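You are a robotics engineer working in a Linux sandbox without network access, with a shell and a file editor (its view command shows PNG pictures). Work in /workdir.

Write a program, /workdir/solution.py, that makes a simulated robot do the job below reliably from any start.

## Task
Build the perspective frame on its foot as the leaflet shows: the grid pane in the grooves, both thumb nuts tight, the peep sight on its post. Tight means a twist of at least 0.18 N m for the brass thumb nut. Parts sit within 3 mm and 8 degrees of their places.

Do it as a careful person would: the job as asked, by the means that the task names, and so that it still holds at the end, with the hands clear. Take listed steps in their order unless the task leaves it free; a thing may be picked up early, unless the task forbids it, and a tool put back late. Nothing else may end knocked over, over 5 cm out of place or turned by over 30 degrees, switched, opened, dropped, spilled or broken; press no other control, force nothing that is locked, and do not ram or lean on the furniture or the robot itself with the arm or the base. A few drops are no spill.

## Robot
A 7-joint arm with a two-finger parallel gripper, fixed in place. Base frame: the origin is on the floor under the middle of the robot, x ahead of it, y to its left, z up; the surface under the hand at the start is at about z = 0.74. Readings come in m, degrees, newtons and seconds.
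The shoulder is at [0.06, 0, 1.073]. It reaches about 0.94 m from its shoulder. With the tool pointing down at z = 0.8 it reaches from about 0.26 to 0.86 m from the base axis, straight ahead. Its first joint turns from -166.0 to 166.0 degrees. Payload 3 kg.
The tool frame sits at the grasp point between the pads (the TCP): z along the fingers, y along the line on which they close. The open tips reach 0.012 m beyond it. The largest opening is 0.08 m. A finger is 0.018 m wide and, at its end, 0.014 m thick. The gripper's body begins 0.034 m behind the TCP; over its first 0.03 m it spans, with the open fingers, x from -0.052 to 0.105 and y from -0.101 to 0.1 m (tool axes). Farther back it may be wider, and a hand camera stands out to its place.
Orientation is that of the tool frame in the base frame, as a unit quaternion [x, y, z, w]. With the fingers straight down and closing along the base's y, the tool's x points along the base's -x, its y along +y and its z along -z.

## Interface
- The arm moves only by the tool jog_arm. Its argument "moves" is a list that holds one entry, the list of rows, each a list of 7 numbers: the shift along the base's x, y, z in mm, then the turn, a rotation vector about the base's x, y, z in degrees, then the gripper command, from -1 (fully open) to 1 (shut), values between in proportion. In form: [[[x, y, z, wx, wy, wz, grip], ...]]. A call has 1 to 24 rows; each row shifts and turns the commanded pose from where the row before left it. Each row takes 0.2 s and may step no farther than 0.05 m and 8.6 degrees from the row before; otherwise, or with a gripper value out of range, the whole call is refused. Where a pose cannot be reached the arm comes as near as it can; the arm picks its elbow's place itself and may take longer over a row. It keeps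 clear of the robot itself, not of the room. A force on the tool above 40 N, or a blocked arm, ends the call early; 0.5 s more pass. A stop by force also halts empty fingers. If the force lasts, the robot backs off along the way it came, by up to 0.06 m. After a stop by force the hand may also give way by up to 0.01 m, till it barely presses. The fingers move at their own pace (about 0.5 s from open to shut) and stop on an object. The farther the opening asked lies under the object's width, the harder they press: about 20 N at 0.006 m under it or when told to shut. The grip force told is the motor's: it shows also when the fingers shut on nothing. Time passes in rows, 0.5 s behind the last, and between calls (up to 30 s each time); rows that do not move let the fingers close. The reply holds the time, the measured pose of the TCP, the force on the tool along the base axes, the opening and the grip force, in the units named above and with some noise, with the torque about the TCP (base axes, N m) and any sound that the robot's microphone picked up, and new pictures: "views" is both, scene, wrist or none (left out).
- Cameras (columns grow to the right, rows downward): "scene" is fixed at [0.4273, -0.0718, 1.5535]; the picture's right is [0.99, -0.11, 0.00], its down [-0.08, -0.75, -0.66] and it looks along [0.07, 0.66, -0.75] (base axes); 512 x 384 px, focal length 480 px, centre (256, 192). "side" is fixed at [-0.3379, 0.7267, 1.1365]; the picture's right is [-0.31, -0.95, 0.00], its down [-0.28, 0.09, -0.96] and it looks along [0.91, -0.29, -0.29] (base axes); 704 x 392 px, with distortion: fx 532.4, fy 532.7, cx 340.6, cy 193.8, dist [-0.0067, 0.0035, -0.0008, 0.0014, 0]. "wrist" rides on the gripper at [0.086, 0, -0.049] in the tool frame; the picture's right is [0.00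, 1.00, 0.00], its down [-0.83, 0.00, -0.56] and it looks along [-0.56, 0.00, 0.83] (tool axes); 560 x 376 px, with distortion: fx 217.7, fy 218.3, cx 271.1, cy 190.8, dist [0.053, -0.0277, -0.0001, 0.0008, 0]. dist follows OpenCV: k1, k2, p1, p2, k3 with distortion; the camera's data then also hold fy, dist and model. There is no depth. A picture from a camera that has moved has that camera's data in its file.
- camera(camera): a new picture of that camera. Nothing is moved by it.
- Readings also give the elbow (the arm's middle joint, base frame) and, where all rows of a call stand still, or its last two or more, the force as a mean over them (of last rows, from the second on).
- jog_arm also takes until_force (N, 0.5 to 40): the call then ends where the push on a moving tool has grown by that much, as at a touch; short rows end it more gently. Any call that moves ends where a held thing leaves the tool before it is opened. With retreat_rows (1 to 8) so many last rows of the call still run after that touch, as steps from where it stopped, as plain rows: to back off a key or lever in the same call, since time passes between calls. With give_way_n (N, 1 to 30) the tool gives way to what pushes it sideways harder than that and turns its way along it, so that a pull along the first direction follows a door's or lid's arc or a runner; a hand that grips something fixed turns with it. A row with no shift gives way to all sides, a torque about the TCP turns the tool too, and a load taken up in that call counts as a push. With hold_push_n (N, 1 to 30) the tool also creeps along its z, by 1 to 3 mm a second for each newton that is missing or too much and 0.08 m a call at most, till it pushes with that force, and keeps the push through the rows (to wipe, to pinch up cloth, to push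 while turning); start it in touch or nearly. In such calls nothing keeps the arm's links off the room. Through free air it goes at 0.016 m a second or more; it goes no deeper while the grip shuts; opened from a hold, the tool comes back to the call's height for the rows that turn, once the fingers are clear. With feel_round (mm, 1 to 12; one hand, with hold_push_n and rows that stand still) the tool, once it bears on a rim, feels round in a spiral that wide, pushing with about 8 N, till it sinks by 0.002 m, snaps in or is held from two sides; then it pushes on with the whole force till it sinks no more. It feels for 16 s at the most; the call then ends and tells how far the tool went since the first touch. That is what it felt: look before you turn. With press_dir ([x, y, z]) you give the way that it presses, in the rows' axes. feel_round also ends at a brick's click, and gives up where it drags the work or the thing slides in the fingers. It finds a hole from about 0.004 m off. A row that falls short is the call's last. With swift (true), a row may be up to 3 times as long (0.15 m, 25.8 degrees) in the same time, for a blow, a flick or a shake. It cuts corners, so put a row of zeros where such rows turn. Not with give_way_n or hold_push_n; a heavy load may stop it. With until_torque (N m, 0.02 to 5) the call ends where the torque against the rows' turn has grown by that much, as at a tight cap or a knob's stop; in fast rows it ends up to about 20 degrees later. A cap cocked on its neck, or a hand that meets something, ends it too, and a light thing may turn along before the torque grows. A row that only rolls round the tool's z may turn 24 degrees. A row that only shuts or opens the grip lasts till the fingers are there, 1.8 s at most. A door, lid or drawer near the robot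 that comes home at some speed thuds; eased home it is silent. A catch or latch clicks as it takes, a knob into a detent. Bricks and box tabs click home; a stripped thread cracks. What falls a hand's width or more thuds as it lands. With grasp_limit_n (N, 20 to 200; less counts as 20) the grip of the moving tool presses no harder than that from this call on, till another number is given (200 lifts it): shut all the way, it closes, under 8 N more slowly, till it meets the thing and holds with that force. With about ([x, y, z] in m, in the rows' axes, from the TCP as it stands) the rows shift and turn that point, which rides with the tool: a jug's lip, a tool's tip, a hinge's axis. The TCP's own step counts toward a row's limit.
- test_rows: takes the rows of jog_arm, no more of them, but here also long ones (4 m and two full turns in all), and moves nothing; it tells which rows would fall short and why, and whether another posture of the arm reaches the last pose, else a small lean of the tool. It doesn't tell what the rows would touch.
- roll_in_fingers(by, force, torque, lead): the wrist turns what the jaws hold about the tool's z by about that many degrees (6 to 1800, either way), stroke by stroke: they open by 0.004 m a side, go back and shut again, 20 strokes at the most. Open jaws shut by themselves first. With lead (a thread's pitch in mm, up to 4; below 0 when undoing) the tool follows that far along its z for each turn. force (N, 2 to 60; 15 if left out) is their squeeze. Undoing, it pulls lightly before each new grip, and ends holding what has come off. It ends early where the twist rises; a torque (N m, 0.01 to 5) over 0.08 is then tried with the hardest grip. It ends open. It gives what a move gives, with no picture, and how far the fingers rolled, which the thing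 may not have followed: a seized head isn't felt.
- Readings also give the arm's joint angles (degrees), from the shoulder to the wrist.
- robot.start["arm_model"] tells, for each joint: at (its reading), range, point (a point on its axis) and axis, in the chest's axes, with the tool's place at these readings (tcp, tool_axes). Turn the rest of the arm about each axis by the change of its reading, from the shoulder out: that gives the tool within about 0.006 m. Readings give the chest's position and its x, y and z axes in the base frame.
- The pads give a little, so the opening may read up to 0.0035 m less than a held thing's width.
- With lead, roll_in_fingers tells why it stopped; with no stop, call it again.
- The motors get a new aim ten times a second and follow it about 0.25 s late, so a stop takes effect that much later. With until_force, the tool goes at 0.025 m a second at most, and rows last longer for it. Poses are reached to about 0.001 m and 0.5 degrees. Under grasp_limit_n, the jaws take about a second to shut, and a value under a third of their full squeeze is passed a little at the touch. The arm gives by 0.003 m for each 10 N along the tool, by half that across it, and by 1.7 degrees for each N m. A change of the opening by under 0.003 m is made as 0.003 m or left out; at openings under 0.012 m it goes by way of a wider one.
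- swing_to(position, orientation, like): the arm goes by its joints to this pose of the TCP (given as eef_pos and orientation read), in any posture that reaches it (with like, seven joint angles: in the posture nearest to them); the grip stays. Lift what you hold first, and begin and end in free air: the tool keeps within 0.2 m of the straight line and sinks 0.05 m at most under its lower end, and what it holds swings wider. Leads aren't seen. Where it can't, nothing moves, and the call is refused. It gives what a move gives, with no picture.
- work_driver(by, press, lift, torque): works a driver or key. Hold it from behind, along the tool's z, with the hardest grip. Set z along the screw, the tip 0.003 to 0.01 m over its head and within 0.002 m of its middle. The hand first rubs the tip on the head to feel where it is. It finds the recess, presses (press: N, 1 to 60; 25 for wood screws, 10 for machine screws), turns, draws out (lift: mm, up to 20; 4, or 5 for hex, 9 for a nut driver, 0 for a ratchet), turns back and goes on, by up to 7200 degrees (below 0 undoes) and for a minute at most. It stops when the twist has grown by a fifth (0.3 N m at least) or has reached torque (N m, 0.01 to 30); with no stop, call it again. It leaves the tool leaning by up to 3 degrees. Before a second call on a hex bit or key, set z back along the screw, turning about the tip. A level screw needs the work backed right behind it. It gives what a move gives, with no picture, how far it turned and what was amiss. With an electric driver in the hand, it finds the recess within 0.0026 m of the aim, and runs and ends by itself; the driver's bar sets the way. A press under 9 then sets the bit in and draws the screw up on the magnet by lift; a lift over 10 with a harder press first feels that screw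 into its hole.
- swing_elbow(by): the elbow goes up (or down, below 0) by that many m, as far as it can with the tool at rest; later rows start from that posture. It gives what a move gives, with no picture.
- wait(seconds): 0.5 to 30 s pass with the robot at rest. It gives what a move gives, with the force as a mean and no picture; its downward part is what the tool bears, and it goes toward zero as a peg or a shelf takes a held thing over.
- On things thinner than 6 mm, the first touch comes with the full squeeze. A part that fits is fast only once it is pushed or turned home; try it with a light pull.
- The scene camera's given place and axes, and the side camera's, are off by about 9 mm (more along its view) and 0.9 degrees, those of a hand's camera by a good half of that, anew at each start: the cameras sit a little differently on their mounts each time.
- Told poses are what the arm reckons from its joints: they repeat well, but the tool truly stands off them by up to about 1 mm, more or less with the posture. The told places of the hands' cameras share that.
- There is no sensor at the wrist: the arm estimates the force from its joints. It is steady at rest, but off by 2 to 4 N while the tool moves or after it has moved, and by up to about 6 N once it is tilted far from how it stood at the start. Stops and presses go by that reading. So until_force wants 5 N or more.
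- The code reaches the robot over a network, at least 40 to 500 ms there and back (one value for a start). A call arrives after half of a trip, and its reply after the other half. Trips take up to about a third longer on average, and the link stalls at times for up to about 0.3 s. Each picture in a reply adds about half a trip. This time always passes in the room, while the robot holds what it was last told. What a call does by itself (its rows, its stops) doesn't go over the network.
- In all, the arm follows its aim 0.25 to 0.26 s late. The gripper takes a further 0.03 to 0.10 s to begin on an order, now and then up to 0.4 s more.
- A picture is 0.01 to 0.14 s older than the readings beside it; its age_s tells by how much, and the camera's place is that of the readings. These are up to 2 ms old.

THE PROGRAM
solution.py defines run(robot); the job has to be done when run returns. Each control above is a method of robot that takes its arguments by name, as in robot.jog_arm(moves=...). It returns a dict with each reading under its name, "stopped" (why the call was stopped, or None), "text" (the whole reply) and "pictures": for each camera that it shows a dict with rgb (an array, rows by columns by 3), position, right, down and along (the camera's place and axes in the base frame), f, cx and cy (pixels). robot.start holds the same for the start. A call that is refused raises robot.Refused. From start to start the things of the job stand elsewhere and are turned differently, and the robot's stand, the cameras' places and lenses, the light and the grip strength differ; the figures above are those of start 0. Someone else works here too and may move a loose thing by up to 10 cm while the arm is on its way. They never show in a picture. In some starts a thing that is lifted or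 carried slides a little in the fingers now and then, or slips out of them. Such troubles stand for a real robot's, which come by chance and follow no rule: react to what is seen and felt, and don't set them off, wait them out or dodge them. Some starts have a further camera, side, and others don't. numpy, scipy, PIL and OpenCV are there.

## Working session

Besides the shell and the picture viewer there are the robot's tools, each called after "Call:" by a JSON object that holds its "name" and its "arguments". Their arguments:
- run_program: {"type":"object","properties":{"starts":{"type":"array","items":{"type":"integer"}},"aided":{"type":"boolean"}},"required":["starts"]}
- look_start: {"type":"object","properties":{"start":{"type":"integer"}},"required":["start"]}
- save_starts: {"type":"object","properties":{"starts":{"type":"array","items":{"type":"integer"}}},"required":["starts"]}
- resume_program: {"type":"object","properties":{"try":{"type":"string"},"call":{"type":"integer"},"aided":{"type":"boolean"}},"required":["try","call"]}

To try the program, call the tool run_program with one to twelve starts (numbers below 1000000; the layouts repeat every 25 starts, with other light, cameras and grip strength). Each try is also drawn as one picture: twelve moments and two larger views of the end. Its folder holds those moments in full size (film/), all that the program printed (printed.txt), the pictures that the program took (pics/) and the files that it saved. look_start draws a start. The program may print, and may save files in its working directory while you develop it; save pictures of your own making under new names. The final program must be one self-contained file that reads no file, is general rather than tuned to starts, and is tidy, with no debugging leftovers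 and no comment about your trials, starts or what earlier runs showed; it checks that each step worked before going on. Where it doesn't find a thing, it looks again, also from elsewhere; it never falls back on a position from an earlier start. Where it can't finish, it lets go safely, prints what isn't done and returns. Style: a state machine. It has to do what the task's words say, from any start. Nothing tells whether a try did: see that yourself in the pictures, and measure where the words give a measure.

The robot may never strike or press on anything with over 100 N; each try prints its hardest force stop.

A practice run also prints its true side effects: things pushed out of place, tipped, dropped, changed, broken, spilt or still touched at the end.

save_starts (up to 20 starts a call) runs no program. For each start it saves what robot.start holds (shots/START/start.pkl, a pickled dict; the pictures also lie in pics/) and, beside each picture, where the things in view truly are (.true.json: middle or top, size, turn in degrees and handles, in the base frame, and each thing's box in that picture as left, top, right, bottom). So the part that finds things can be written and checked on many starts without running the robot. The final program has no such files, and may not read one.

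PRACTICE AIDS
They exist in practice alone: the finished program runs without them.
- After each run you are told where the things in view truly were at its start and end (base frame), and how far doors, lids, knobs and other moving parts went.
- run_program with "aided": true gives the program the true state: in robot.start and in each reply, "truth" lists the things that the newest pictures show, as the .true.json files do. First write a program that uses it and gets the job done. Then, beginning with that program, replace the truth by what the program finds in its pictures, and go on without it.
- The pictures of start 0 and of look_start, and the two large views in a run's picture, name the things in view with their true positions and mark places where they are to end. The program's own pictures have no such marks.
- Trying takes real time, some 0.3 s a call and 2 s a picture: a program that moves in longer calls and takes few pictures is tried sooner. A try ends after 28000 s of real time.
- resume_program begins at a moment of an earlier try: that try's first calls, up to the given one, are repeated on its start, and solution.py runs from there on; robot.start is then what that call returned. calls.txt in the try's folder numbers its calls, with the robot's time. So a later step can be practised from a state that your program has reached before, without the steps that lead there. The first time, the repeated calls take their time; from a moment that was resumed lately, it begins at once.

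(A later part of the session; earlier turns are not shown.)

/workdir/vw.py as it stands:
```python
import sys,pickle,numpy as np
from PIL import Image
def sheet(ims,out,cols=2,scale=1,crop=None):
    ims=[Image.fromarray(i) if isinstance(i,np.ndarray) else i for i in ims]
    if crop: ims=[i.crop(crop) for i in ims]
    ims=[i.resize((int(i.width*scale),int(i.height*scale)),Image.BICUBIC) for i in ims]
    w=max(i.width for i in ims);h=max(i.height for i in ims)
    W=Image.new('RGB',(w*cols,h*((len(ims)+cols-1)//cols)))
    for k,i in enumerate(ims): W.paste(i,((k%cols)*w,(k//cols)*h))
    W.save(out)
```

```bash
cd /workdir && ls && wc -l src/*.py dbg.py off.py && cat src/a_geometry.py
```

```text
build.sh
cal.pkl
cal0.pkl
colours.pkl
dbg.py
dims.pkl
dims_old.pkl
explore_head.py
geo0.py
lay.py
off.py
oracle.pkl
pics
runs
shots
solution.py
src
start0
survey.py
t1.py
t10.py
t11.py
t12.py
t13.py
t2.py
t3.py
t4.py
t5.py
t6.py
t7.py
t8.py
t9.py
test_head.py
truth.py
v
vw.py
  239 src/a_geometry.py
  212 src/b_models.py
  360 src/c_vision.py
  159 src/d_arm.py
  283 src/e_plan.py
  345 src/f_job.py
   40 dbg.py
   18 off.py
 1656 total
import collections
import functools
import itertools
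import math
import operator

import cv2
import numpy as np
from scipy.spatial import cKDTree
from scipy.spatial.transform import Rotation

MM = 1e-3
X, Y, Z = np.eye(3)


# --------------------------------------------------------------------------------------
# Poses (4 x 4 matrices, metres) and solids
# --------------------------------------------------------------------------------------
def pose(position=(0, 0, 0), rotation=None):
    matrix = np.eye(4)
    matrix[:3, 3] = position
    if rotation is not None:
        matrix[:3, :3] = rotation
    return matrix


def shift(x=0.0, y=0.0, z=0.0):
    return pose((x, y, z))


def turn(axis, degrees):
    vector = np.asarray(axis, float) * math.radians(degrees)
    return pose(rotation=cv2.Rodrigues(vector)[0])


def inverse(matrix):
    return np.linalg.inv(matrix)


def carry(matrix, points):
    """Points moved by a pose, or by each of a stack of poses."""
    if matrix.ndim > 2:
        return points @ np.swapaxes(matrix[..., :3, :3], -1, -2) + matrix[..., None, :3, 3]
    return points @ matrix[:3, :3].T + matrix[:3, 3]


def stack(positions, rotation_vectors):
    poses = np.tile(np.eye(4), (len(positions), 1, 1))
    poses[:, :3, :3] = Rotation.from_rotvec(rotation_vectors).as_matrix()
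    poses[:, :3, 3] = positions
    return poses


def rotation_vector(rotation):
    return Rotation.from_matrix(rotation[:3, :3]).as_rotvec()


def slant(tools):
    """How far the fingers point away from straight down, in degrees."""
    return np.degrees(np.arccos(np.clip(-tools[..., 2, 2], -1, 1)))


def nudge(matrix, step):
    """The pose shifted by step[:3] and turned by step[3:], both in its own axes."""
    return matrix @ pose(step[:3], cv2.Rodrigues(np.array(step[3:], float))[0])


def offset(first, second):
    """The step that nudges the first pose onto the second."""
    between = inverse(first) @ second
    return np.r_[between[:3, 3], rotation_vector(between)]


def unit(vector):
    return vector / np.maximum(np.linalg.norm(vector, axis=-1, keepdims=True), 1e-12)


def angle_between(first, second):
    return math.degrees(math.acos(np.clip(unit(first) @ unit(second), -1, 1)))


def ramp(value, low, high):
    return np.clip((value - low) / (high - low), 0, 1)


def rectangle(x0, x1, y0, y1):
    return np.array([[x0, y0], [x1, y0], [x1, y1], [x0, y1]], float)


def centred(width, depth, x=0.0, y=0.0):
    return rectangle(x - width / 2, x + width / 2, y - depth / 2, y + depth / 2)


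def ring(diameter, x=0.0, y=0.0, sides=20):
    angles = np.arange(sides) * 2 * np.pi / sides
    return np.c_[x + diameter / 2 * np.cos(angles), y + diameter / 2 * np.sin(angles)]


ALONG_X = pose(rotation=np.c_[Y, Z, X])
ALONG_Y = pose(rotation=np.c_[X, Z, -Y])


class Shape:
    """A rigid thing as convex solids plus the lines that show on it. Sizes are given in mm."""

    def __init__(self, spacing=2.0):
        self.spacing = spacing
        self.solids = []
        self.corners = []
        self.lines = []

    def solid(self, outline, low, high, frame=np.eye(4)):
        sides = np.roll(outline, -1, 0) - outline
        outward = unit(np.c_[sides[:, 1], -sides[:, 0], np.zeros(len(sides))])
        normals = np.vstack([outward, Z, -Z]) @ frame[:3, :3].T
        reach = np.r_[np.sum(outward[:, :2] * outline, 1), high, -low] * MM
        self.solids.append((normals, reach + normals @ frame[:3, 3]))
        corners = np.vstack([np.c_[outline, np.full(len(outline), z)] for z in (low, high)])
        self.corners.append(carry(frame, corners * MM))
        return self

    def line(self, start, end, first, second, frame=np.eye(4), kind=0):
        """A line between two faces. Kind 0 is a crease, 1 shows only in outline, 2 is a dark stroke."""
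        start, end = np.array(start, float), np.array(end, float)
        count = max(1, round(np.linalg.norm(end - start) / self.spacing))
        points = start + (np.arange(count)[:, None] + 0.5) / count * (end - start)
        axes = np.array([unit(end - start), first, second]) @ frame[:3, :3].T
        self.lines.append(np.c_[carry(frame, points * MM), np.tile(np.r_[axes.ravel(), kind], (count, 1))])
        return self

    def mark(self, outline, level, facing=1, frame=np.eye(4)):
        for start, end in zip(outline, np.roll(outline, -1, 0)):
            self.line((*start, level), (*end, level), facing * Z, facing * Z, frame)
        return self

    def prism(self, outline, low, high, frame=np.eye(4), pieces=None, ends=(True, True)):
        for piece in [outline] if pieces is None else pieces:
            self.solid(piece, low, high, frame)
        following = np.roll(outline, -1, 0)
        sides = following - outline
        outward = unit(np.c_[sides[:, 1], -sides[:, 0], np.zeros(len(sides))])
        for k, (start, end) in enumerate(zip(outline, following)):
            for level, cap, shown in ((low, -Z, ends[0]), (high, Z, ends[1])):
                if shown:
                    self.line((*start, level), (*end, level), outward[k], cap, frame)
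            rounded = outward[k] @ outward[k - 1] > 0.8
            self.line((*start, low), (*start, high), outward[k], outward[k - 1], frame, int(rounded))
        return self

    def finish(self):
        table = np.vstack(self.lines) if self.lines else np.zeros((0, 13))
        self.points, self.tangents, self.first, self.second = (table[:, k:k + 3] for k in (0, 3, 6, 9))
        self.kinds = table[:, 12].astype(int)
        self.hull = np.vstack(self.corners) if self.corners else self.points
        self.middle = (self.hull.min(0) + self.hull.max(0)) / 2
        self.radius = np.linalg.norm(self.hull - self.middle, axis=1).max()
        return self

    def blocks(self, eye, points, margin=0.25 * MM):
        """Which of the points this shape hides from the eye (both in the shape's own axes)."""
        hidden = np.zeros(len(points), bool)
        rays = points - eye
        along = np.clip(rays @ (self.middle - eye) / np.sum(rays * rays, 1), 0, 1)
        near = np.flatnonzero(np.linalg.norm(eye + along[:, None] * rays - self.middle, axis=1) < self.radius + abs(margin))
        if not len(near):
            return hidden
        for normals, reach in self.solids:
            slope = rays[near] @ normals.T
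            slope[np.abs(slope) < 1e-12] = 1e-12
            meet = (reach - margin - normals @ eye) / slope
            enter = np.where(slope < 0, meet, 0).max(1)
            leave = np.where(slope > 0, meet, 1).min(1)
            hidden[near] |= enter < leave
        return hidden

    def holds(self, points, margin=0.0):
        """Which of the points (in the shape's own axes) lie inside it, or within the margin of it."""
        inside = np.zeros(points.shape[:-1], bool)
        for normals, reach in self.solids:
            inside |= (points @ normals.T - reach).max(-1) < margin
        return inside

    def skin(self, spacing, depth=0.0):
        """Points spread over the surface, moved inward by depth."""
        found = []
        for (normals, reach), corners in zip(self.solids, self.corners):
            low, high = corners.min(0) + depth, corners.max(0) - depth
            steps = [np.linspace(a, b, max(2, math.ceil((b - a) / spacing) + 1)) for a, b in zip(low, high)]
            grid = np.stack(np.meshgrid(*steps), -1).reshape(-1, 3)
            beyond = grid @ normals.T - reach + depth
            outmost = beyond.max(1)
            near = np.abs(outmost) < spacing / 2
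            grid = grid[near] - normals[beyond[near].argmax(1)] * outmost[near, None]
            found.append(grid[(grid @ normals.T - reach + depth).max(1) < 0.3 * MM])
        return np.vstack(found)


class Relief:
    """The height of things over the table, on a millimetre grid in the board's axes."""

    SIZE = np.array([1200, 900])

    def __init__(self, board, things):
        self.back = inverse(board)
        self.heights = np.zeros(self.SIZE, np.float32)
        self.layers = {0: self.heights}
        for shape, place in things:
            for solid, corners in zip(shape.solids, shape.corners):
                self.add(*solid, corners, self.back @ place)

    def cells(self, points):
        return np.clip(np.rint(points[..., :2] / MM + self.SIZE / 2).astype(int), 0, self.SIZE - 1)

    def add(self, normals, reach, corners, place):
        cells = self.cells(carry(place, corners))
        low, high = cells.min(0), cells.max(0) + 1
        normals = normals @ place[:3, :3].T
        xs, ys = ((np.arange(low[k], high[k]) - self.SIZE[k] / 2) * MM for k in (0, 1))
        top, bottom = np.full((len(xs), len(ys)), np.inf), -np.inf
        for (x, y, z), limit in zip(normals, reach + normals @ place[:3, 3]):
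            level = (limit - x * xs[:, None] - y * ys) / math.copysign(max(abs(z), 1e-6), z)
            top, bottom = (np.minimum(top, level), bottom) if math.copysign(1, z) > 0 else (top, np.maximum(bottom, level))
        patch = self.heights[low[0]:high[0], low[1]:high[1]]
        patch[:] = np.where(top > bottom, np.maximum(patch, top), patch)

    def gaps(self, points, berth=0):
        """How high points lie over whatever stands within berth (mm) of them."""
        if berth not in self.layers:
            form = cv2.MORPH_ELLIPSE if berth < 12 else cv2.MORPH_RECT
            self.layers[berth] = cv2.dilate(self.heights, cv2.getStructuringElement(form, (2 * berth + 1,) * 2))
        points = carry(self.back, points)
        cells = self.cells(points)
        return points[..., 2] - self.layers[berth][cells[..., 0], cells[..., 1]]

    def settle(self, places, points):
        """The poses raised or lowered until the points (in their axes) just touch what is under them."""
        places = places.copy()
        places[..., 2, 3] -= self.gaps(carry(places, points)).min(-1)
        return places
```

```bash
cd /workdir && cat src/b_models.py
```

```text
# --------------------------------------------------------------------------------------
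# The kit. Board axes: x along its length, y away from the robot, z up from the table (mm)
# --------------------------------------------------------------------------------------
TABLE_HEIGHT = 0.74
BOARD_SIZE = (680, 310)
BOARD_TOP = 12
FOOT_SIZE = (240, 190)
FOOT_TOP = 36
ROD_X, ROD_Y, ROD_TOP = 90, 60, 178
MORTISE_Y, MORTISE_DEPTH = -68, 12
SILL_FLOOR = 11
STILE_HEIGHT = 110
STILE_BORE = -2.5
RAIL_HEIGHT = 12
POST_SHOULDER = 61
HALF_TURN = turn(Z, 180)


def spot(x, y, z, heading=0.0):
    return shift(x * MM, y * MM, z * MM) @ turn(Z, heading)


def board_shape():
    shape = Shape(10).prism(centred(*BOARD_SIZE), 0, BOARD_TOP)
    shape.solid(centred(176, 22, 240, 90), BOARD_TOP, 30).solid(centred(34, 26, 200, 0), BOARD_TOP, 28.5)
    for x, y in itertools.product((1, -1), repeat=2):
        shape.solid(centred(30, 8, x * 113, y * 99.5), BOARD_TOP, 21)
        shape.solid(centred(8, 30, x * 124.5, y * 88), BOARD_TOP, 21)
    for x in (183, 247):
        shape.solid(ring(6, x, -86, 8), BOARD_TOP, 17)
    for y in (-50, 50):
        shape.solid(ring(6, -305, y, 8), BOARD_TOP, 48)
    return shape.finish()


def foot_shape():
    shape = Shape(4).prism(centred(*FOOT_SIZE), 16, FOOT_TOP, ends=(False, True))
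    shape.mark(centred(18.8, 10.8, 0, MORTISE_Y), FOOT_TOP).mark(rectangle(-110, -20, -83, -67), FOOT_TOP)
    for side in (1, -1):
        shape.prism(ring(6, side * ROD_X, ROD_Y, 16), FOOT_TOP, ROD_TOP, ends=(False, False))
    return shape.finish()


def room_shape():
    """The leaflet, leaning back behind the board, and the wall behind it."""
    leaflet = np.array([[174, 0], [330, 0], [330, 272], [318, 272]], float)
    return Shape().solid(leaflet, -215, 215, ALONG_X).solid(rectangle(-700, 700, 330, 500), 0, 900).finish()


def sill_shape():
    section = np.array([[-13.4, 0], [13.4, 0], [13.4, 18], [11, 18], [11, SILL_FLOOR],
                        [-11, SILL_FLOOR], [-11, 18], [-13.4, 18]])
    pieces = [rectangle(-13.4, 13.4, 0, SILL_FLOOR), rectangle(-13.4, -11, 0, 18), rectangle(11, 13.4, 0, 18)]
    shape = Shape(2.5).prism(section, -108, 108, ALONG_X, pieces)
    for side in (1, -1):
        shape.mark(ring(7, side * ROD_X, 0, 12), SILL_FLOOR).mark(ring(7, side * ROD_X, 0, 12), 0, -1)
    return shape.finish()


def rail_shape():
    shape = Shape(2.5).prism(centred(216, 18), 0, RAIL_HEIGHT)
    for side in (1, -1):
        shape.mark(ring(7, side * ROD_X, 0, 12), RAIL_HEIGHT).mark(ring(7, side * ROD_X, 0, 12), 0, -1)
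    return shape.finish()


def stile_shape():
    section = np.array([[-11.5, -9], [11.5, -9], [11.5, -2.5], [5.5, -2.5], [5.5, 2.5], [11.5, 2.5],
                        [11.5, 9], [-11.5, 9]])
    pieces = [rectangle(-11.5, 5.5, -9, 9), rectangle(0, 11.5, -9, -2.5), rectangle(0, 11.5, 2.5, 9)]
    bore = ring(7, STILE_BORE, 0, 12)
    return Shape().prism(section, 0, STILE_HEIGHT, pieces=pieces).mark(bore, STILE_HEIGHT).mark(bore, 0, -1).finish()


def pane_shape():
    shape = Shape(3).prism(centred(163, 3.6), 0, 109)
    for face in (1, -1):
        for x in range(-72, 73, 24):
            shape.line((x, face * 1.8, 6.5), (x, face * 1.8, 102.5), face * Y, face * Y, kind=2)
        for z in np.arange(6.5, 103, 24):
            shape.line((-72, face * 1.8, z), (72, face * 1.8, z), face * Y, face * Y, kind=2)
    return shape.finish()


def nut_shape():
    hole = ring(6.6, sides=12)
    return Shape().prism(ring(28, sides=14), 0, 14).mark(hole, 14).mark(hole, 0, -1).finish()


def post_shape():
    return Shape().prism(centred(18, 10), 0, POST_SHOULDER).prism(centred(11, 6), POST_SHOULDER, 70.5).finish()


def sight_shape():
    shape = Shape(1.5).prism(centred(20, 14), 0, 16).prism(ring(30, 0, 29, 28), -2.5, 2.5, ALONG_Y)
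    for face in (1, -1):
        shape.mark(ring(7, 0, 29, 12), face * 2.5, face, ALONG_Y)
    return shape.finish()


class Kind:
    """What is known of one sort of part.

    rests: the turns that lay it on one of its steady sides. twins: the turns that leave it unchanged.
    grips: for the jaws, (closing axis, width, points to close on), in mm.
    """

    def __init__(self, name, shape, colour, rests, twins, grips):
        self.name, self.shape, self.colour, self.grips = name, shape, colour, grips
        self.rests = [np.eye(4)] + [turn(axis, degrees) for axis, degrees in rests]
        middle = pose(shape.middle)
        self.twins = [np.eye(4)] + [middle @ turn(axis, 180) @ inverse(middle) for axis in twins]
        self.skin = shape.skin(4 * MM)
        core = shape.skin(2 * MM, 1.6 * MM)
        self.core = core[np.random.default_rng(0).permutation(len(core))[:60]]

    def levelled(self, place):
        """The place turned about the part's middle until it lies on the nearest steady side."""
        ups = [place[:3, :3] @ (rest @ twin)[2, :3] for rest in self.rests for twin in self.twins]
        up = max(ups, key=lambda direction: direction[2])
        centre = pose(carry(place, self.shape.middle))
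        return centre @ turn(unit(np.cross(up, Z)), angle_between(up, Z)) @ inverse(centre) @ place


ON_ANY_SIDE = [(X, 90), (X, -90), (Y, 90), (Y, -90)]
ALONG_A_BAR = (0, 28.5, -28.5, 50, -50, 72, -72)
SILL = Kind("sill", sill_shape(), "wood", [(X, 90), (X, 180)], [Z],
            [(Y, 26.8, [(x, 0, 11) for x in ALONG_A_BAR]), (Z, 18, [(x, 0, 9) for x in ALONG_A_BAR])])
RAIL = Kind("head rail", rail_shape(), "wood", [(X, 90)], [X, Y, Z],
            [(axis, width, [(x, 0, 6) for x in ALONG_A_BAR]) for axis, width in ((Y, 18), (Z, 12))])
STILE = Kind("stile", stile_shape(), "wood", ON_ANY_SIDE, [X],
             [(axis, width, [(0, 0, z) for z in (98, 80, 55, 30, 12)]) for axis, width in ((X, 23), (Y, 18))])
PANE = Kind("grid pane", pane_shape(), "grid", [(X, 90)], [X, Y, Z],
            [(Y, 3.6, [(x, 0, z) for x in (0, 25, -25, 50, -50, 68, -68) for z in (99, 10)])])
NUT = Kind("thumb nut", nut_shape(), "brass", [(X, 90)], [X],
           [(turn(Z, heading)[:3, 1], 27.3, [(0, 0, 7)]) for heading in range(0, 180, 15)])
POST = Kind("post", post_shape(), "wood", ON_ANY_SIDE, [Z],
            [(axis, width, [(0, 0, z) for z in (51, 38)]) for axis, width in ((X, 18), (Y, 10))])
SIGHT = Kind("peep sight", sight_shape(), "black", [(X, 99), (Y, 80), (Y, 90)], [Z],
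             [(Y, 14, [(0, 0, 10)]), (Y, 5, [(0, 0, 30)]), (X, 20, [(0, 0, 7), (0, 0, 4)]), (X, 30, [(0, 0, 29)])])
BOARD, FOOT, ROOM = board_shape(), foot_shape(), room_shape()
HOLDERS = {STILE: [spot(-302.5, 50, BOARD_TOP), spot(-302.5, -50, BOARD_TOP)],
           PANE: [spot(240, 90, 16)], POST: [spot(200, 0, 16)]}


class Seat:
    """A part's place in the foot's axes.

    The part goes in from depth mm above it, is pressed home with press newtons, and is steered
    by a point up to guide mm above its own bottom.
    """

    def __init__(self, name, kind, place, depth, press, guide=0):
        self.name, self.kind, self.place, self.press = name, kind, place, press
        self.depth, self.guide = depth * MM, guide * MM

    def course(self, height, lean=0.0):
        """The part's pose at this height over the seat, leaning towards the robot by lean degrees."""
        pivot = shift(*self.place[:2, 3], self.place[2, 3] + height + np.clip(self.depth - height, 0, self.guide))
        return pivot @ turn(X, lean) @ inverse(pivot) @ shift(z=height) @ self.place


def leaflet_steps():
    floor = FOOT_TOP + SILL_FLOOR
    head = floor + STILE_HEIGHT
    crown = head + RAIL_HEIGHT
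    socket = FOOT_TOP - MORTISE_DEPTH
    return [Seat("the sill", SILL, spot(0, ROD_Y, FOOT_TOP), ROD_TOP - FOOT_TOP, 6, SILL_FLOOR / 2),
            Seat("the right stile", STILE, spot(ROD_X + STILE_BORE, ROD_Y, floor, 180), ROD_TOP - floor, 6),
            Seat("the left stile", STILE, spot(-ROD_X - STILE_BORE, ROD_Y, floor), ROD_TOP - floor, 6),
            Seat("the grid pane", PANE, spot(0, ROD_Y, floor), STILE_HEIGHT, 6, 100),
            Seat("the head rail", RAIL, spot(0, ROD_Y, head), ROD_TOP - head, 6, RAIL_HEIGHT / 2),
            Seat("the right thumb nut", NUT, spot(ROD_X, ROD_Y, crown), ROD_TOP - crown, 6),
            Seat("the left thumb nut", NUT, spot(-ROD_X, ROD_Y, crown), ROD_TOP - crown, 6),
            Seat("the post", POST, spot(0, MORTISE_Y, socket), MORTISE_DEPTH, 12),
            Seat("the peep sight", SIGHT, spot(0, MORTISE_Y, socket + POST_SHOULDER), 9.5, 12)]


# --------------------------------------------------------------------------------------
# The hand, in tool axes
# --------------------------------------------------------------------------------------
CAMERA_TILT = math.radians(34.2)
CAMERA_MOUNT = pose((0.0858, 0, -0.0484), np.c_[Y, [-math.cos(CAMERA_TILT), 0, -math.sin(CAMERA_TILT)],
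                                                [-math.sin(CAMERA_TILT), 0, math.cos(CAMERA_TILT)]])
POINTING_DOWN = pose(rotation=np.diag([-1.0, 1.0, -1.0]))


def palm_shape():
    body = np.array([[-32, -126], [32, -126], [32, -90], [21, -34], [-21, -34], [-32, -90]], float)
    shape = Shape().solid(body, -103, 103, ALONG_Y).solid(rectangle(-52, -20, -18, 18), -86, -44)
    shape.solid(centred(27, 27), -23, 4, CAMERA_MOUNT)
    shape.solid(np.array([[20, -100], [26, -110], [90, -68], [84, -58]], float), -6, 6, ALONG_Y)
    shape.solid(ring(96, sides=12), -265, -105).solid(rectangle(-38, 38, -92, 0), -160, -105)
    return shape.finish()


@functools.lru_cache(maxsize=None)
def finger_shape(opening, spare=0.0):
    """Both fingers at this opening (m), made thicker all round by spare (mm)."""
    shape = Shape()
    inner = opening / 2 / MM - spare
    for side in (np.eye(4), HALF_TURN):
        shape.solid(rectangle(-9 - spare, 9 + spare, inner, inner + 14 + 2 * spare), -9, 12 + spare, side)
        shank = np.array([[inner + 7, -40], [inner + 27 + 2 * spare, -40], [inner + 27 + 2 * spare, -28],
                          [inner + 16 + 2 * spare, -7], [inner + 3, -7]])
        shape.solid(shank, -10.5 - spare, 10.5 + spare, side @ ALONG_X)
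    return shape.finish()


PALM = palm_shape()
```

```bash
cd /workdir && cat src/c_vision.py
```

```text
# --------------------------------------------------------------------------------------
# Seeing: a known shape is laid over a picture and moved until its lines meet the edges there
# --------------------------------------------------------------------------------------
class Picture:
    """A picture with its camera. A wrist picture also knows the tool pose and the fingers in it."""

    LENS_RADIUS = 1.12

    def __init__(self, data, arm=None, mount=None):
        self.rgb = data["rgb"]
        self.height, self.width = self.rgb.shape[:2]
        self.focal = np.array([data["f"], data.get("fy", data["f"])])
        self.centre = np.array([data["cx"], data["cy"]])
        self.bend = np.array(data.get("dist", np.zeros(5)), float)
        self.tone = cv2.GaussianBlur((255 * (self.rgb / 255.0) ** 1.5).astype(np.float32), (0, 0), 0.6)
        axes = Rotation.from_matrix(np.c_[data["right"], data["down"], data["along"]]).as_matrix()
        self.camera = pose(data["position"], axes)
        self.screens = []
        if arm is not None:
            self.tool = pose(arm.pose[:3, 3], axes @ CAMERA_MOUNT[:3, :3].T)
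            self.camera = self.tool @ mount
            self.screens = [(finger_shape(arm.opening, 1.5), self.tool)]

    def project(self, points):
        """The pixels of points in the base frame, and which of them the picture covers."""
        local = (points - self.camera[:3, 3]) @ self.camera[:3, :3]
        depth = np.maximum(local[..., 2], 1e-3)
        x, y = local[..., 0] / depth, local[..., 1] / depth
        square = np.minimum(x * x + y * y, 2.5)
        k1, k2, p1, p2, k3 = self.bend
        scale = 1 + square * (k1 + square * (k2 + square * k3))
        pixels = np.stack([x * scale + 2 * p1 * x * y + p2 * (square + 2 * x * x),
                           y * scale + 2 * p2 * x * y + p1 * (square + 2 * y * y)], -1) * self.focal + self.centre
        covered = (depth > 0.02) & (square < self.LENS_RADIUS ** 2) & (pixels[..., 0] > 3) & (pixels[..., 1] > 3)
        return pixels, covered & (pixels[..., 0] < self.width - 4) & (pixels[..., 1] < self.height - 4)

    def sample(self, image, points):
        """The values of an image at points in the base frame; zero where it does not cover them."""
        pixels, covered = self.project(points)
        pixels = (pixels * covered[..., None] + 0.5).astype(int)
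        values = image[pixels[..., 1], pixels[..., 0]]
        values[~covered] = 0
        return values

    def shades(self):
        """For each pixel: how red, how yellow and how bright it is, as logarithms."""
        red, green, blue = np.log(cv2.GaussianBlur(self.rgb.astype(np.float32), (0, 0), 0.8) + 6).transpose(2, 0, 1)
        return np.dstack([red - green, green - blue, green])

    def cover(self, solids):
        """1 for the pixels that these solids, given by their corners, fill."""
        filled = np.zeros((self.height, self.width), np.uint8)
        for corners in solids:
            pixels, covered = self.project(corners)
            if covered.any():
                cv2.fillConvexPoly(filled, cv2.convexHull(pixels.clip(-2000, 2000).round().astype(np.int32)), 1)
        return cv2.dilate(filled, np.ones((3, 3), np.uint8))

    def ballot(self, colour, pale, things, board):
        """For each pixel: how well it has the colour, and how far that counts.

        Fingers don't count, nor does colour that belongs to a thing whose place is known.
        """
        red, yellow, bright = (self.shades() - pale).transpose(2, 0, 1)
        match = ramp(yellow - red, 0.25, 0.45)
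        if colour == "wood":
            match = ramp(red, 0.18, 0.36) * ramp(yellow, 0, 0.2) * (1 - match)
        elif colour == "black":
            tiles = [carry(board, np.c_[centred(68, 62, x, y), np.full(4, BOARD_TOP)] * MM)
                     for x in range(-306, 307, 68) for y in range(-124, 125, 62)]
            match = ramp(bright + 0.8 * self.cover(tiles), -0.5, -1.0) * ramp(yellow, 0.25, 0.05)
        known = self.cover([carry(place, corners) for shape, place in things if shape is not ROOM
                            for corners in shape.corners[shape in (BOARD, FOOT):]])
        seen = 1.0 - self.cover([carry(place, corners) for shape, place in self.screens for corners in shape.corners])
        return np.dstack([match * (1 - known) * seen, (1 - match * known) * seen])

    def edges(self, pixels, normals, reach, strokes):
        """How far along each normal the nearest clear edge (or dark stroke) lies, and its contrast."""
        steps = np.arange(-reach - 1.5, reach + 1.6, 0.5)
        profile = 0
        for aside in (-1, 0, 1):
            spots = (pixels + aside * normals[:, ::-1] * [-1, 1])[:, None] + steps[:, None] * normals[:, None]
            profile = profile + cv2.remap(self.tone, spots.astype(np.float32), None, cv2.INTER_CUBIC,
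                                          borderMode=cv2.BORDER_REPLICATE) / 3
        profile = profile / (profile.mean((1, 2), keepdims=True) + 20)
        contrast = np.linalg.norm(profile[:, 2:] - profile[:, :-2], axis=2)
        if strokes.any():
            grey = profile[strokes].mean(2)
            before, after = grey[:, :-6], grey[:, 6:]
            trough = np.maximum(0, (before + after) / 2 - grey[:, 3:-3] - 0.25 * np.abs(before - after))
            contrast[strokes] = np.pad(trough, ((0, 0), (2, 2)), "edge")
        steps, middle = steps[2:-2], contrast[:, 1:-1]
        peaks = (middle >= contrast[:, :-2]) & (middle > contrast[:, 2:])
        merit = peaks * np.minimum(middle, 0.25) * np.exp(-0.5 * (steps / (0.6 * reach)) ** 2)
        rows, best = np.arange(len(pixels)), merit.argmax(1)
        left, peak, right = (contrast[rows, best + k] for k in range(3))
        between = np.clip(0.5 * (left - right) / np.minimum(left - 2 * peak + right, -1e-9), -0.5, 0.5)
        return steps[best] + 0.5 * between, peak * (merit[rows, best] > 0)


class Outline:
    """The points on a shape's lines that one picture can show, with the shape at a given place."""

    def __init__(self, picture, shape, place, screens):
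        self.picture, self.shape = picture, shape
        eye = picture.camera[:3, 3]
        to_eye = carry(inverse(place), eye) - shape.points
        first, second = (np.sum(to_eye * face, 1) > 0 for face in (shape.first, shape.second))
        points = carry(place, shape.points)
        pixels, covered = picture.project(points)
        shown = np.flatnonzero(covered & np.where(shape.kinds == 1, first != second, first | second))
        for screen, where in [(shape, place)] + picture.screens + screens:
            back = inverse(where)
            shown = shown[~screen.blocks(carry(back, eye), carry(back, points[shown]))]
        self.shown = shown
        _, pixels, self.normals, length = self.lay(place)
        self.share = np.minimum(1, length * shape.spacing * MM / 3) * np.where(self.crowded(pixels), 0.15, 1)
        outward = (shape.first + shape.second)[shown] @ place[:3, :3].T
        side = np.sum((picture.project(points[shown] + 1e-4 * outward)[0] - pixels) * self.normals, 1)
        self.rim = np.sign(side) * (first != second)[shown]

    def crowded(self, pixels):
        """Points with another line so close beside them that the two edges run together."""
        crowded = np.zeros(len(pixels), bool)
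        if len(pixels):
            one, other = cKDTree(pixels).query_pairs(4.0, output_type="ndarray").T
            gap = np.abs(np.sum((pixels[one] - pixels[other]) * self.normals[one], 1))
            alike = np.abs(np.sum(self.normals[one] * self.normals[other], 1)) > 0.97
            close = alike & (gap > 0.5) & (gap < 2.2)
            crowded[one[close]] = crowded[other[close]] = True
        return crowded

    def lay(self, place):
        points = carry(place, self.shape.points[self.shown])
        pixels = self.picture.project(points)[0]
        along = self.picture.project(points + 1e-4 * self.shape.tangents[self.shown] @ place[:3, :3].T)[0] - pixels
        return points, pixels, unit(along)[:, ::-1] * [-1, 1], np.linalg.norm(along, axis=1) / 1e-4

    def measure(self, place, reach):
        """Finds the edges; keeps their misses (pixels), weights and slopes (pixels for each metre)."""
        self.points, pixels, normals, _ = self.lay(place)
        self.miss, contrast = self.picture.edges(pixels, normals, reach, self.shape.kinds[self.shown] == 2)
        self.slope = np.stack([np.sum((self.picture.project(self.points + 1e-6 * axis)[0] - pixels) * normals, 1)
                               for axis in (X, Y, Z)], 1) / 1e-6
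        clear = np.clip((contrast - 0.05) / 0.12, 0, 1)
        scatter = max(0.5, reach / 3)
        self.weight = self.share * clear / scatter ** 2 / (1 + (self.miss / scatter) ** 2) ** 2
        self.met = clear * np.exp(-0.5 * (self.miss / 0.7) ** 2)

    def motion(self, frame):
        """How the lines move in the picture for a nudge of the frame that carries the shape."""
        turning = np.cross(self.points - frame[:3, 3], self.slope)
        return np.c_[self.slope @ frame[:3, :3], turning @ frame[:3, :3]]


def spread(across, up, lean, twist):
    """Standard deviations of a pose: mm across and along z, degrees of lean and of twist about z."""
    return np.r_[np.array([across, across, up]) * MM, np.radians([lean, lean, twist])]


class Fit:
    """A shape fitted to pictures, starting from a guess that may be off by doubt along the frame's axes.

    support is the part of its outline that lies on edges, evidence the amount of line that does.
    """

    def __init__(self, pictures, shape, guess, doubt, screens, reaches=(4, 3, 2, 1.5, 1.5), frame=None):
        origin = pose(carry(guess, shape.middle)) if frame is None else frame
        frame, self.place = origin, guess
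        self.support = self.evidence = self.amount = 0.0
        for turn_number, reach in enumerate(reaches):
            if turn_number % 3 == 0:
                outlines = [Outline(picture, shape, self.place, screens) for picture in pictures]
                outlines = [outline for outline in outlines if len(outline.shown) > 5]
                if not outlines:
                    return
            normal = np.diag(np.r_[doubt, 0.2] ** -2.0)
            pull = -normal @ np.r_[offset(origin, frame), 0]
            for outline in outlines:
                outline.measure(self.place, reach)
                slopes = np.c_[outline.motion(frame), outline.rim]
                normal += slopes.T @ (slopes * outline.weight[:, None])
                pull += slopes.T @ (outline.weight * outline.miss)
            frame = nudge(frame, np.linalg.solve(normal, pull)[:6])
            self.place = frame @ inverse(origin) @ guess
        share, met, rim, strokes = (np.concatenate(values) for values in zip(
            *[(o.share, o.met, o.rim, shape.kinds[o.shown] == 2) for o in outlines]))
        telling = share * np.where((rim != 0) | strokes, 1, 0.3)
        self.amount = telling.sum()
        self.evidence = telling @ met
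        self.support = self.evidence / (self.amount + 2)


def calibrate(pictures, board):
    """Fits the camera's seat on the hand, the board and the foot to pictures from several sides.

    The hand's true pose is allowed to stand a little off the told one in each picture.
    """
    places = [board, board]
    mount, slips = CAMERA_MOUNT, np.zeros((len(pictures), 6))
    for reach in (14, 14, 10, 10, 7, 7, 5, 4, 3, 2, 2, 1.5, 1.5):
        fine = reach <= 3
        doubts = np.r_[[5 * MM] * 3, [0.01] * 3, np.tile(spread(20, 1 if fine else 0.2, 0.02, 3), 2),
                       np.tile(spread(0.3, 0.3, 0.05, 0.05) * (1 if fine else 0.05), len(pictures))]
        normal = np.diag(doubts ** -2.0)
        pull = -normal @ np.r_[offset(CAMERA_MOUNT, mount), offset(board, places[0]), offset(board, places[1]), slips.ravel()]
        tie = np.diag((spread(1, 0.1, 0.02, 0.5) * (1 if fine else 0.05)) ** -2.0)
        normal[6:18, 6:18] += np.block([[tie, -tie], [-tie, tie]])
        pull[6:18] += np.outer([1, -1], tie @ offset(*places)).ravel()
        met = amount = 0
        for number, picture in enumerate(pictures):
            tool = nudge(picture.tool, slips[number])
            picture.camera = tool @ mount
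            for index, shape in enumerate((BOARD, FOOT)):
                outline = Outline(picture, shape, places[index], [((FOOT, BOARD)[index], places[1 - index])])
                if len(outline.shown) < 5:
                    continue
                outline.measure(places[index], reach)
                slopes = np.zeros((len(outline.shown), len(doubts)))
                slopes[:, :6] = -outline.motion(picture.camera)
                slopes[:, 6 + 6 * index:12 + 6 * index] = outline.motion(places[index])
                slopes[:, 18 + 6 * number:24 + 6 * number] = -outline.motion(tool)
                normal += slopes.T @ (slopes * outline.weight[:, None])
                pull += slopes.T @ (outline.weight * outline.miss)
                met, amount = met + outline.share @ outline.met, amount + outline.share.sum()
        step = np.linalg.solve(normal, pull).reshape(-1, 6)
        mount, slips = nudge(mount, step[0]), slips + step[3:]
        places = [nudge(place, change) for place, change in zip(places, step[1:3])]
    for picture, slip in zip(pictures, slips):
        picture.camera = nudge(picture.tool, slip) @ mount
    DEBUG.slips = slips  # DEBUG
    return mount, places[0], places[1], met / max(amount, 1)


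def find_board(pictures, shoulder):
    """A rough place for the board, a blue-grey oblong with the pale foot in its middle, or None."""
    cell = 5 * MM
    xs, ys = np.meshgrid(np.arange(-1.1, 1.1, cell), np.arange(-1.1, 1.1, cell))
    levels = np.stack([np.stack([xs, ys, np.full(xs.shape, TABLE_HEIGHT + top * MM)], -1) for top in (BOARD_TOP, FOOT_TOP)])
    votes, voters = np.zeros((2, *levels.shape[:3]), np.float32)
    for picture in pictures:
        colour = cv2.GaussianBlur(picture.rgb.astype(np.float32), (0, 0), 1) + 8
        blueness = np.log(colour[..., 2] / colour[..., 0])
        usual = np.percentile(blueness[colour[..., 1] > np.median(colour[..., 1])], 35)
        votes += picture.sample(np.clip((blueness - usual - 0.22) / 0.12, -1, 1), levels)
        voters += picture.project(levels)[1]
    votes /= np.maximum(voters, 1)
    xs, ys = np.meshgrid(*[np.arange(-80, 81) * cell / MM] * 2)
    best, found = 0.3, None
    for heading in np.arange(0, 180, 1.5):
        x, y = np.abs(np.tensordot(turn(Z, -heading)[:2, :2], [xs, ys], 1))
        board, around, foot, beside = ((x < length / 2 + more) & (y < depth / 2 + more)
                                       for length, depth in (BOARD_SIZE, FOOT_SIZE) for more in (0, 20))
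        blue, pale = board & ~beside, around & ~board
        patterns = (blue / blue.sum() - 0.5 * pale / pale.sum(), -0.5 * foot / foot.sum())
        match = sum(cv2.filter2D(vote, -1, pattern.astype(np.float32) / 2) for vote, pattern in zip(votes, patterns))
        _, merit, _, (column, row) = cv2.minMaxLoc(match)
        if merit > best:
            best, found = merit, shift(*levels[0, row, column, :2], TABLE_HEIGHT) @ turn(Z, heading)
    DEBUG.merit = best  # DEBUG
    if found is not None and found[:3, 1] @ (found[:3, 3] - shoulder) < 0:
        found = found @ HALF_TURN
    return found


def pale_wood(pictures, foot):
    """The shade of the foot's top where it is lit. Other colours are judged against it."""
    xs, ys = np.meshgrid(np.linspace(-100, 100, 12), np.linspace(-50, 80, 8))
    points = carry(foot, np.c_[xs.ravel(), ys.ravel(), np.full(xs.size, FOOT_TOP)] * MM)
    shades = np.vstack([picture.sample(picture.shades(), points)[picture.project(points)[1]] for picture in pictures])
    return np.median(shades[shades[:, 2] >= np.median(shades[:, 2])], 0)


MERIT = operator.attrgetter("merit")


class Search:
    """Looks for a part by its colour in pictures from several sides, then lets its edges decide."""

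    def __init__(self, pictures, kind, pale, things, board):
        self.pictures, self.kind, self.things, self.board = pictures, kind, things, board
        self.relief = Relief(board, things)
        self.random = np.random.default_rng(len(pictures))
        self.ballots = [picture.ballot(kind.colour, pale, things, board) for picture in pictures]

    def votes(self, points):
        """How well the pictures agree that the part's colour is at these points."""
        found = sum(picture.sample(ballot, points) for picture, ballot in zip(self.pictures, self.ballots))
        return found[..., 0] / (found[..., 1] + 0.5)

    def patches(self):
        """Clusters of points that have the colour, the most convincing first."""
        axes = np.arange(-480, 481, 6), np.arange(-330, 271, 6), np.arange(4, 65, 6)
        grid = carry(self.board, np.stack(np.meshgrid(*axes), -1) * MM)
        gaps, votes = self.relief.gaps(grid, 2), np.zeros(grid.shape[:3])
        open_air = (gaps > 2 * MM) & (gaps < 25 * MM)
        open_air[open_air] = ~ROOM.holds(carry(self.relief.back, grid[open_air]), 14 * MM)
        votes[open_air] = self.votes(grid[open_air])
        count, labels = cv2.connectedComponents((votes.max(2) > 0.5).astype(np.uint8))
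        members = [(labels == label)[..., None] & (votes > 0.5) for label in range(1, count)]
        return [grid[member] for member in sorted(members, key=lambda member: -np.sum(votes[member] ** 6))]

    def guesses(self, seeds, rest, leaning):
        """Poses drawn at random round the seeds, lying this way up, and bred towards the colour."""
        kind, draw, count, kept = self.kind, self.random, 600, 8
        places = stack(np.zeros((count, 3)), draw.uniform(0, 2 * np.pi, (count, 1)) * Z) @ rest
        anchors = carry(places, kind.core)[np.arange(count), draw.integers(len(kind.core), size=count)]
        places[:, :3, 3] = seeds[draw.integers(len(seeds), size=count)] - anchors
        places = self.relief.settle(places, kind.core)
        places = places[np.argsort(-self.votes(carry(places, kind.core)).mean(1))[:kept]]
        for size in np.geomspace(8 * MM, 1 * MM, 12):
            changes = self.jolts(kept * 16, size, [1, 1, 0, leaning, leaning, 1], rest).reshape(kept, 16, 4, 4)
            changes[:, 0] = np.eye(4)
            young = self.relief.settle(places[:, None] @ changes, kind.skin[::3])
            merits = self.votes(carry(young, kind.core)).mean(2)
            places = young[np.arange(kept), merits.argmax(1)]
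        return places[np.argsort(-merits.max(1))[:3]]

    def judge(self, guess, flat=False):
        doubt = spread(4, 0.5, 0.1, 8) if flat else spread(4, 4, 12, 12)
        fit = Fit(self.pictures, self.kind.shape, guess, doubt, self.things, (6, 4, 3, 2, 1.5, 1.5),
                  pose(carry(guess, self.kind.shape.middle)))
        core = carry(fit.place, self.kind.core)
        gap = self.relief.gaps(core).min()
        resting = ramp(gap, -4 * MM, -1 * MM) * ramp(gap, 12 * MM, 6 * MM)
        fit.merit = fit.support * ramp(self.votes(core).mean(), 0.1, 0.4) * resting * (1.06 if flat else 1)
        return fit

    def jolts(self, count, size, free=1, frame=np.eye(4)):
        """Random small moves of the part, each taking its corners about that far."""
        levers = np.linalg.norm(np.ptp(carry(frame, self.kind.shape.hull), axis=0) / 2 * (1 - np.eye(3)), axis=1)
        steps = self.random.normal(0, size, (count, 6)) * (self.random.random((count, 6)) < 0.6) * free
        middle = pose(self.kind.shape.middle) @ inverse(frame)
        return middle @ stack(steps[:, :3], steps[:, 3:] / levers) @ inverse(middle)

    def polish(self, fit):
        """Tries the fit jolted, turned over and laid flat for as long as that improves it."""
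        middle = pose(self.kind.shape.middle)
        flips = [middle @ turn(axis, degrees) @ inverse(middle) for axis in (X, Y, Z) for degrees in (25, -25, 90, 180)]
        for _ in range(4):
            guesses = fit.place @ np.array([*flips, *self.jolts(8 if fit.merit > 0.75 else 24, 4 * MM)])
            fits = [self.judge(guess) for guess in self.relief.settle(guesses, self.kind.skin)]
            for other in (fit, max(fits, key=MERIT)):
                fits.append(self.judge(self.relief.settle(self.kind.levelled(other.place), self.kind.skin), True))
            before, fit = fit.merit, max([fit] + fits, key=MERIT)
            if fit.merit < before + 0.03:
                break
        return fit

    def best(self):
        """The best fit, or None if nothing has the colour."""
        fits = []
        for seeds in self.patches()[:4]:
            fits += [self.judge(guess, not leaning) for rest in self.kind.rests for leaning in (0, 1)
                     for guess in self.guesses(seeds, rest, leaning)]
            if max(map(MERIT, fits)) > 0.62:
                break
        return self.polish(max(fits, key=MERIT)) if fits else None
```

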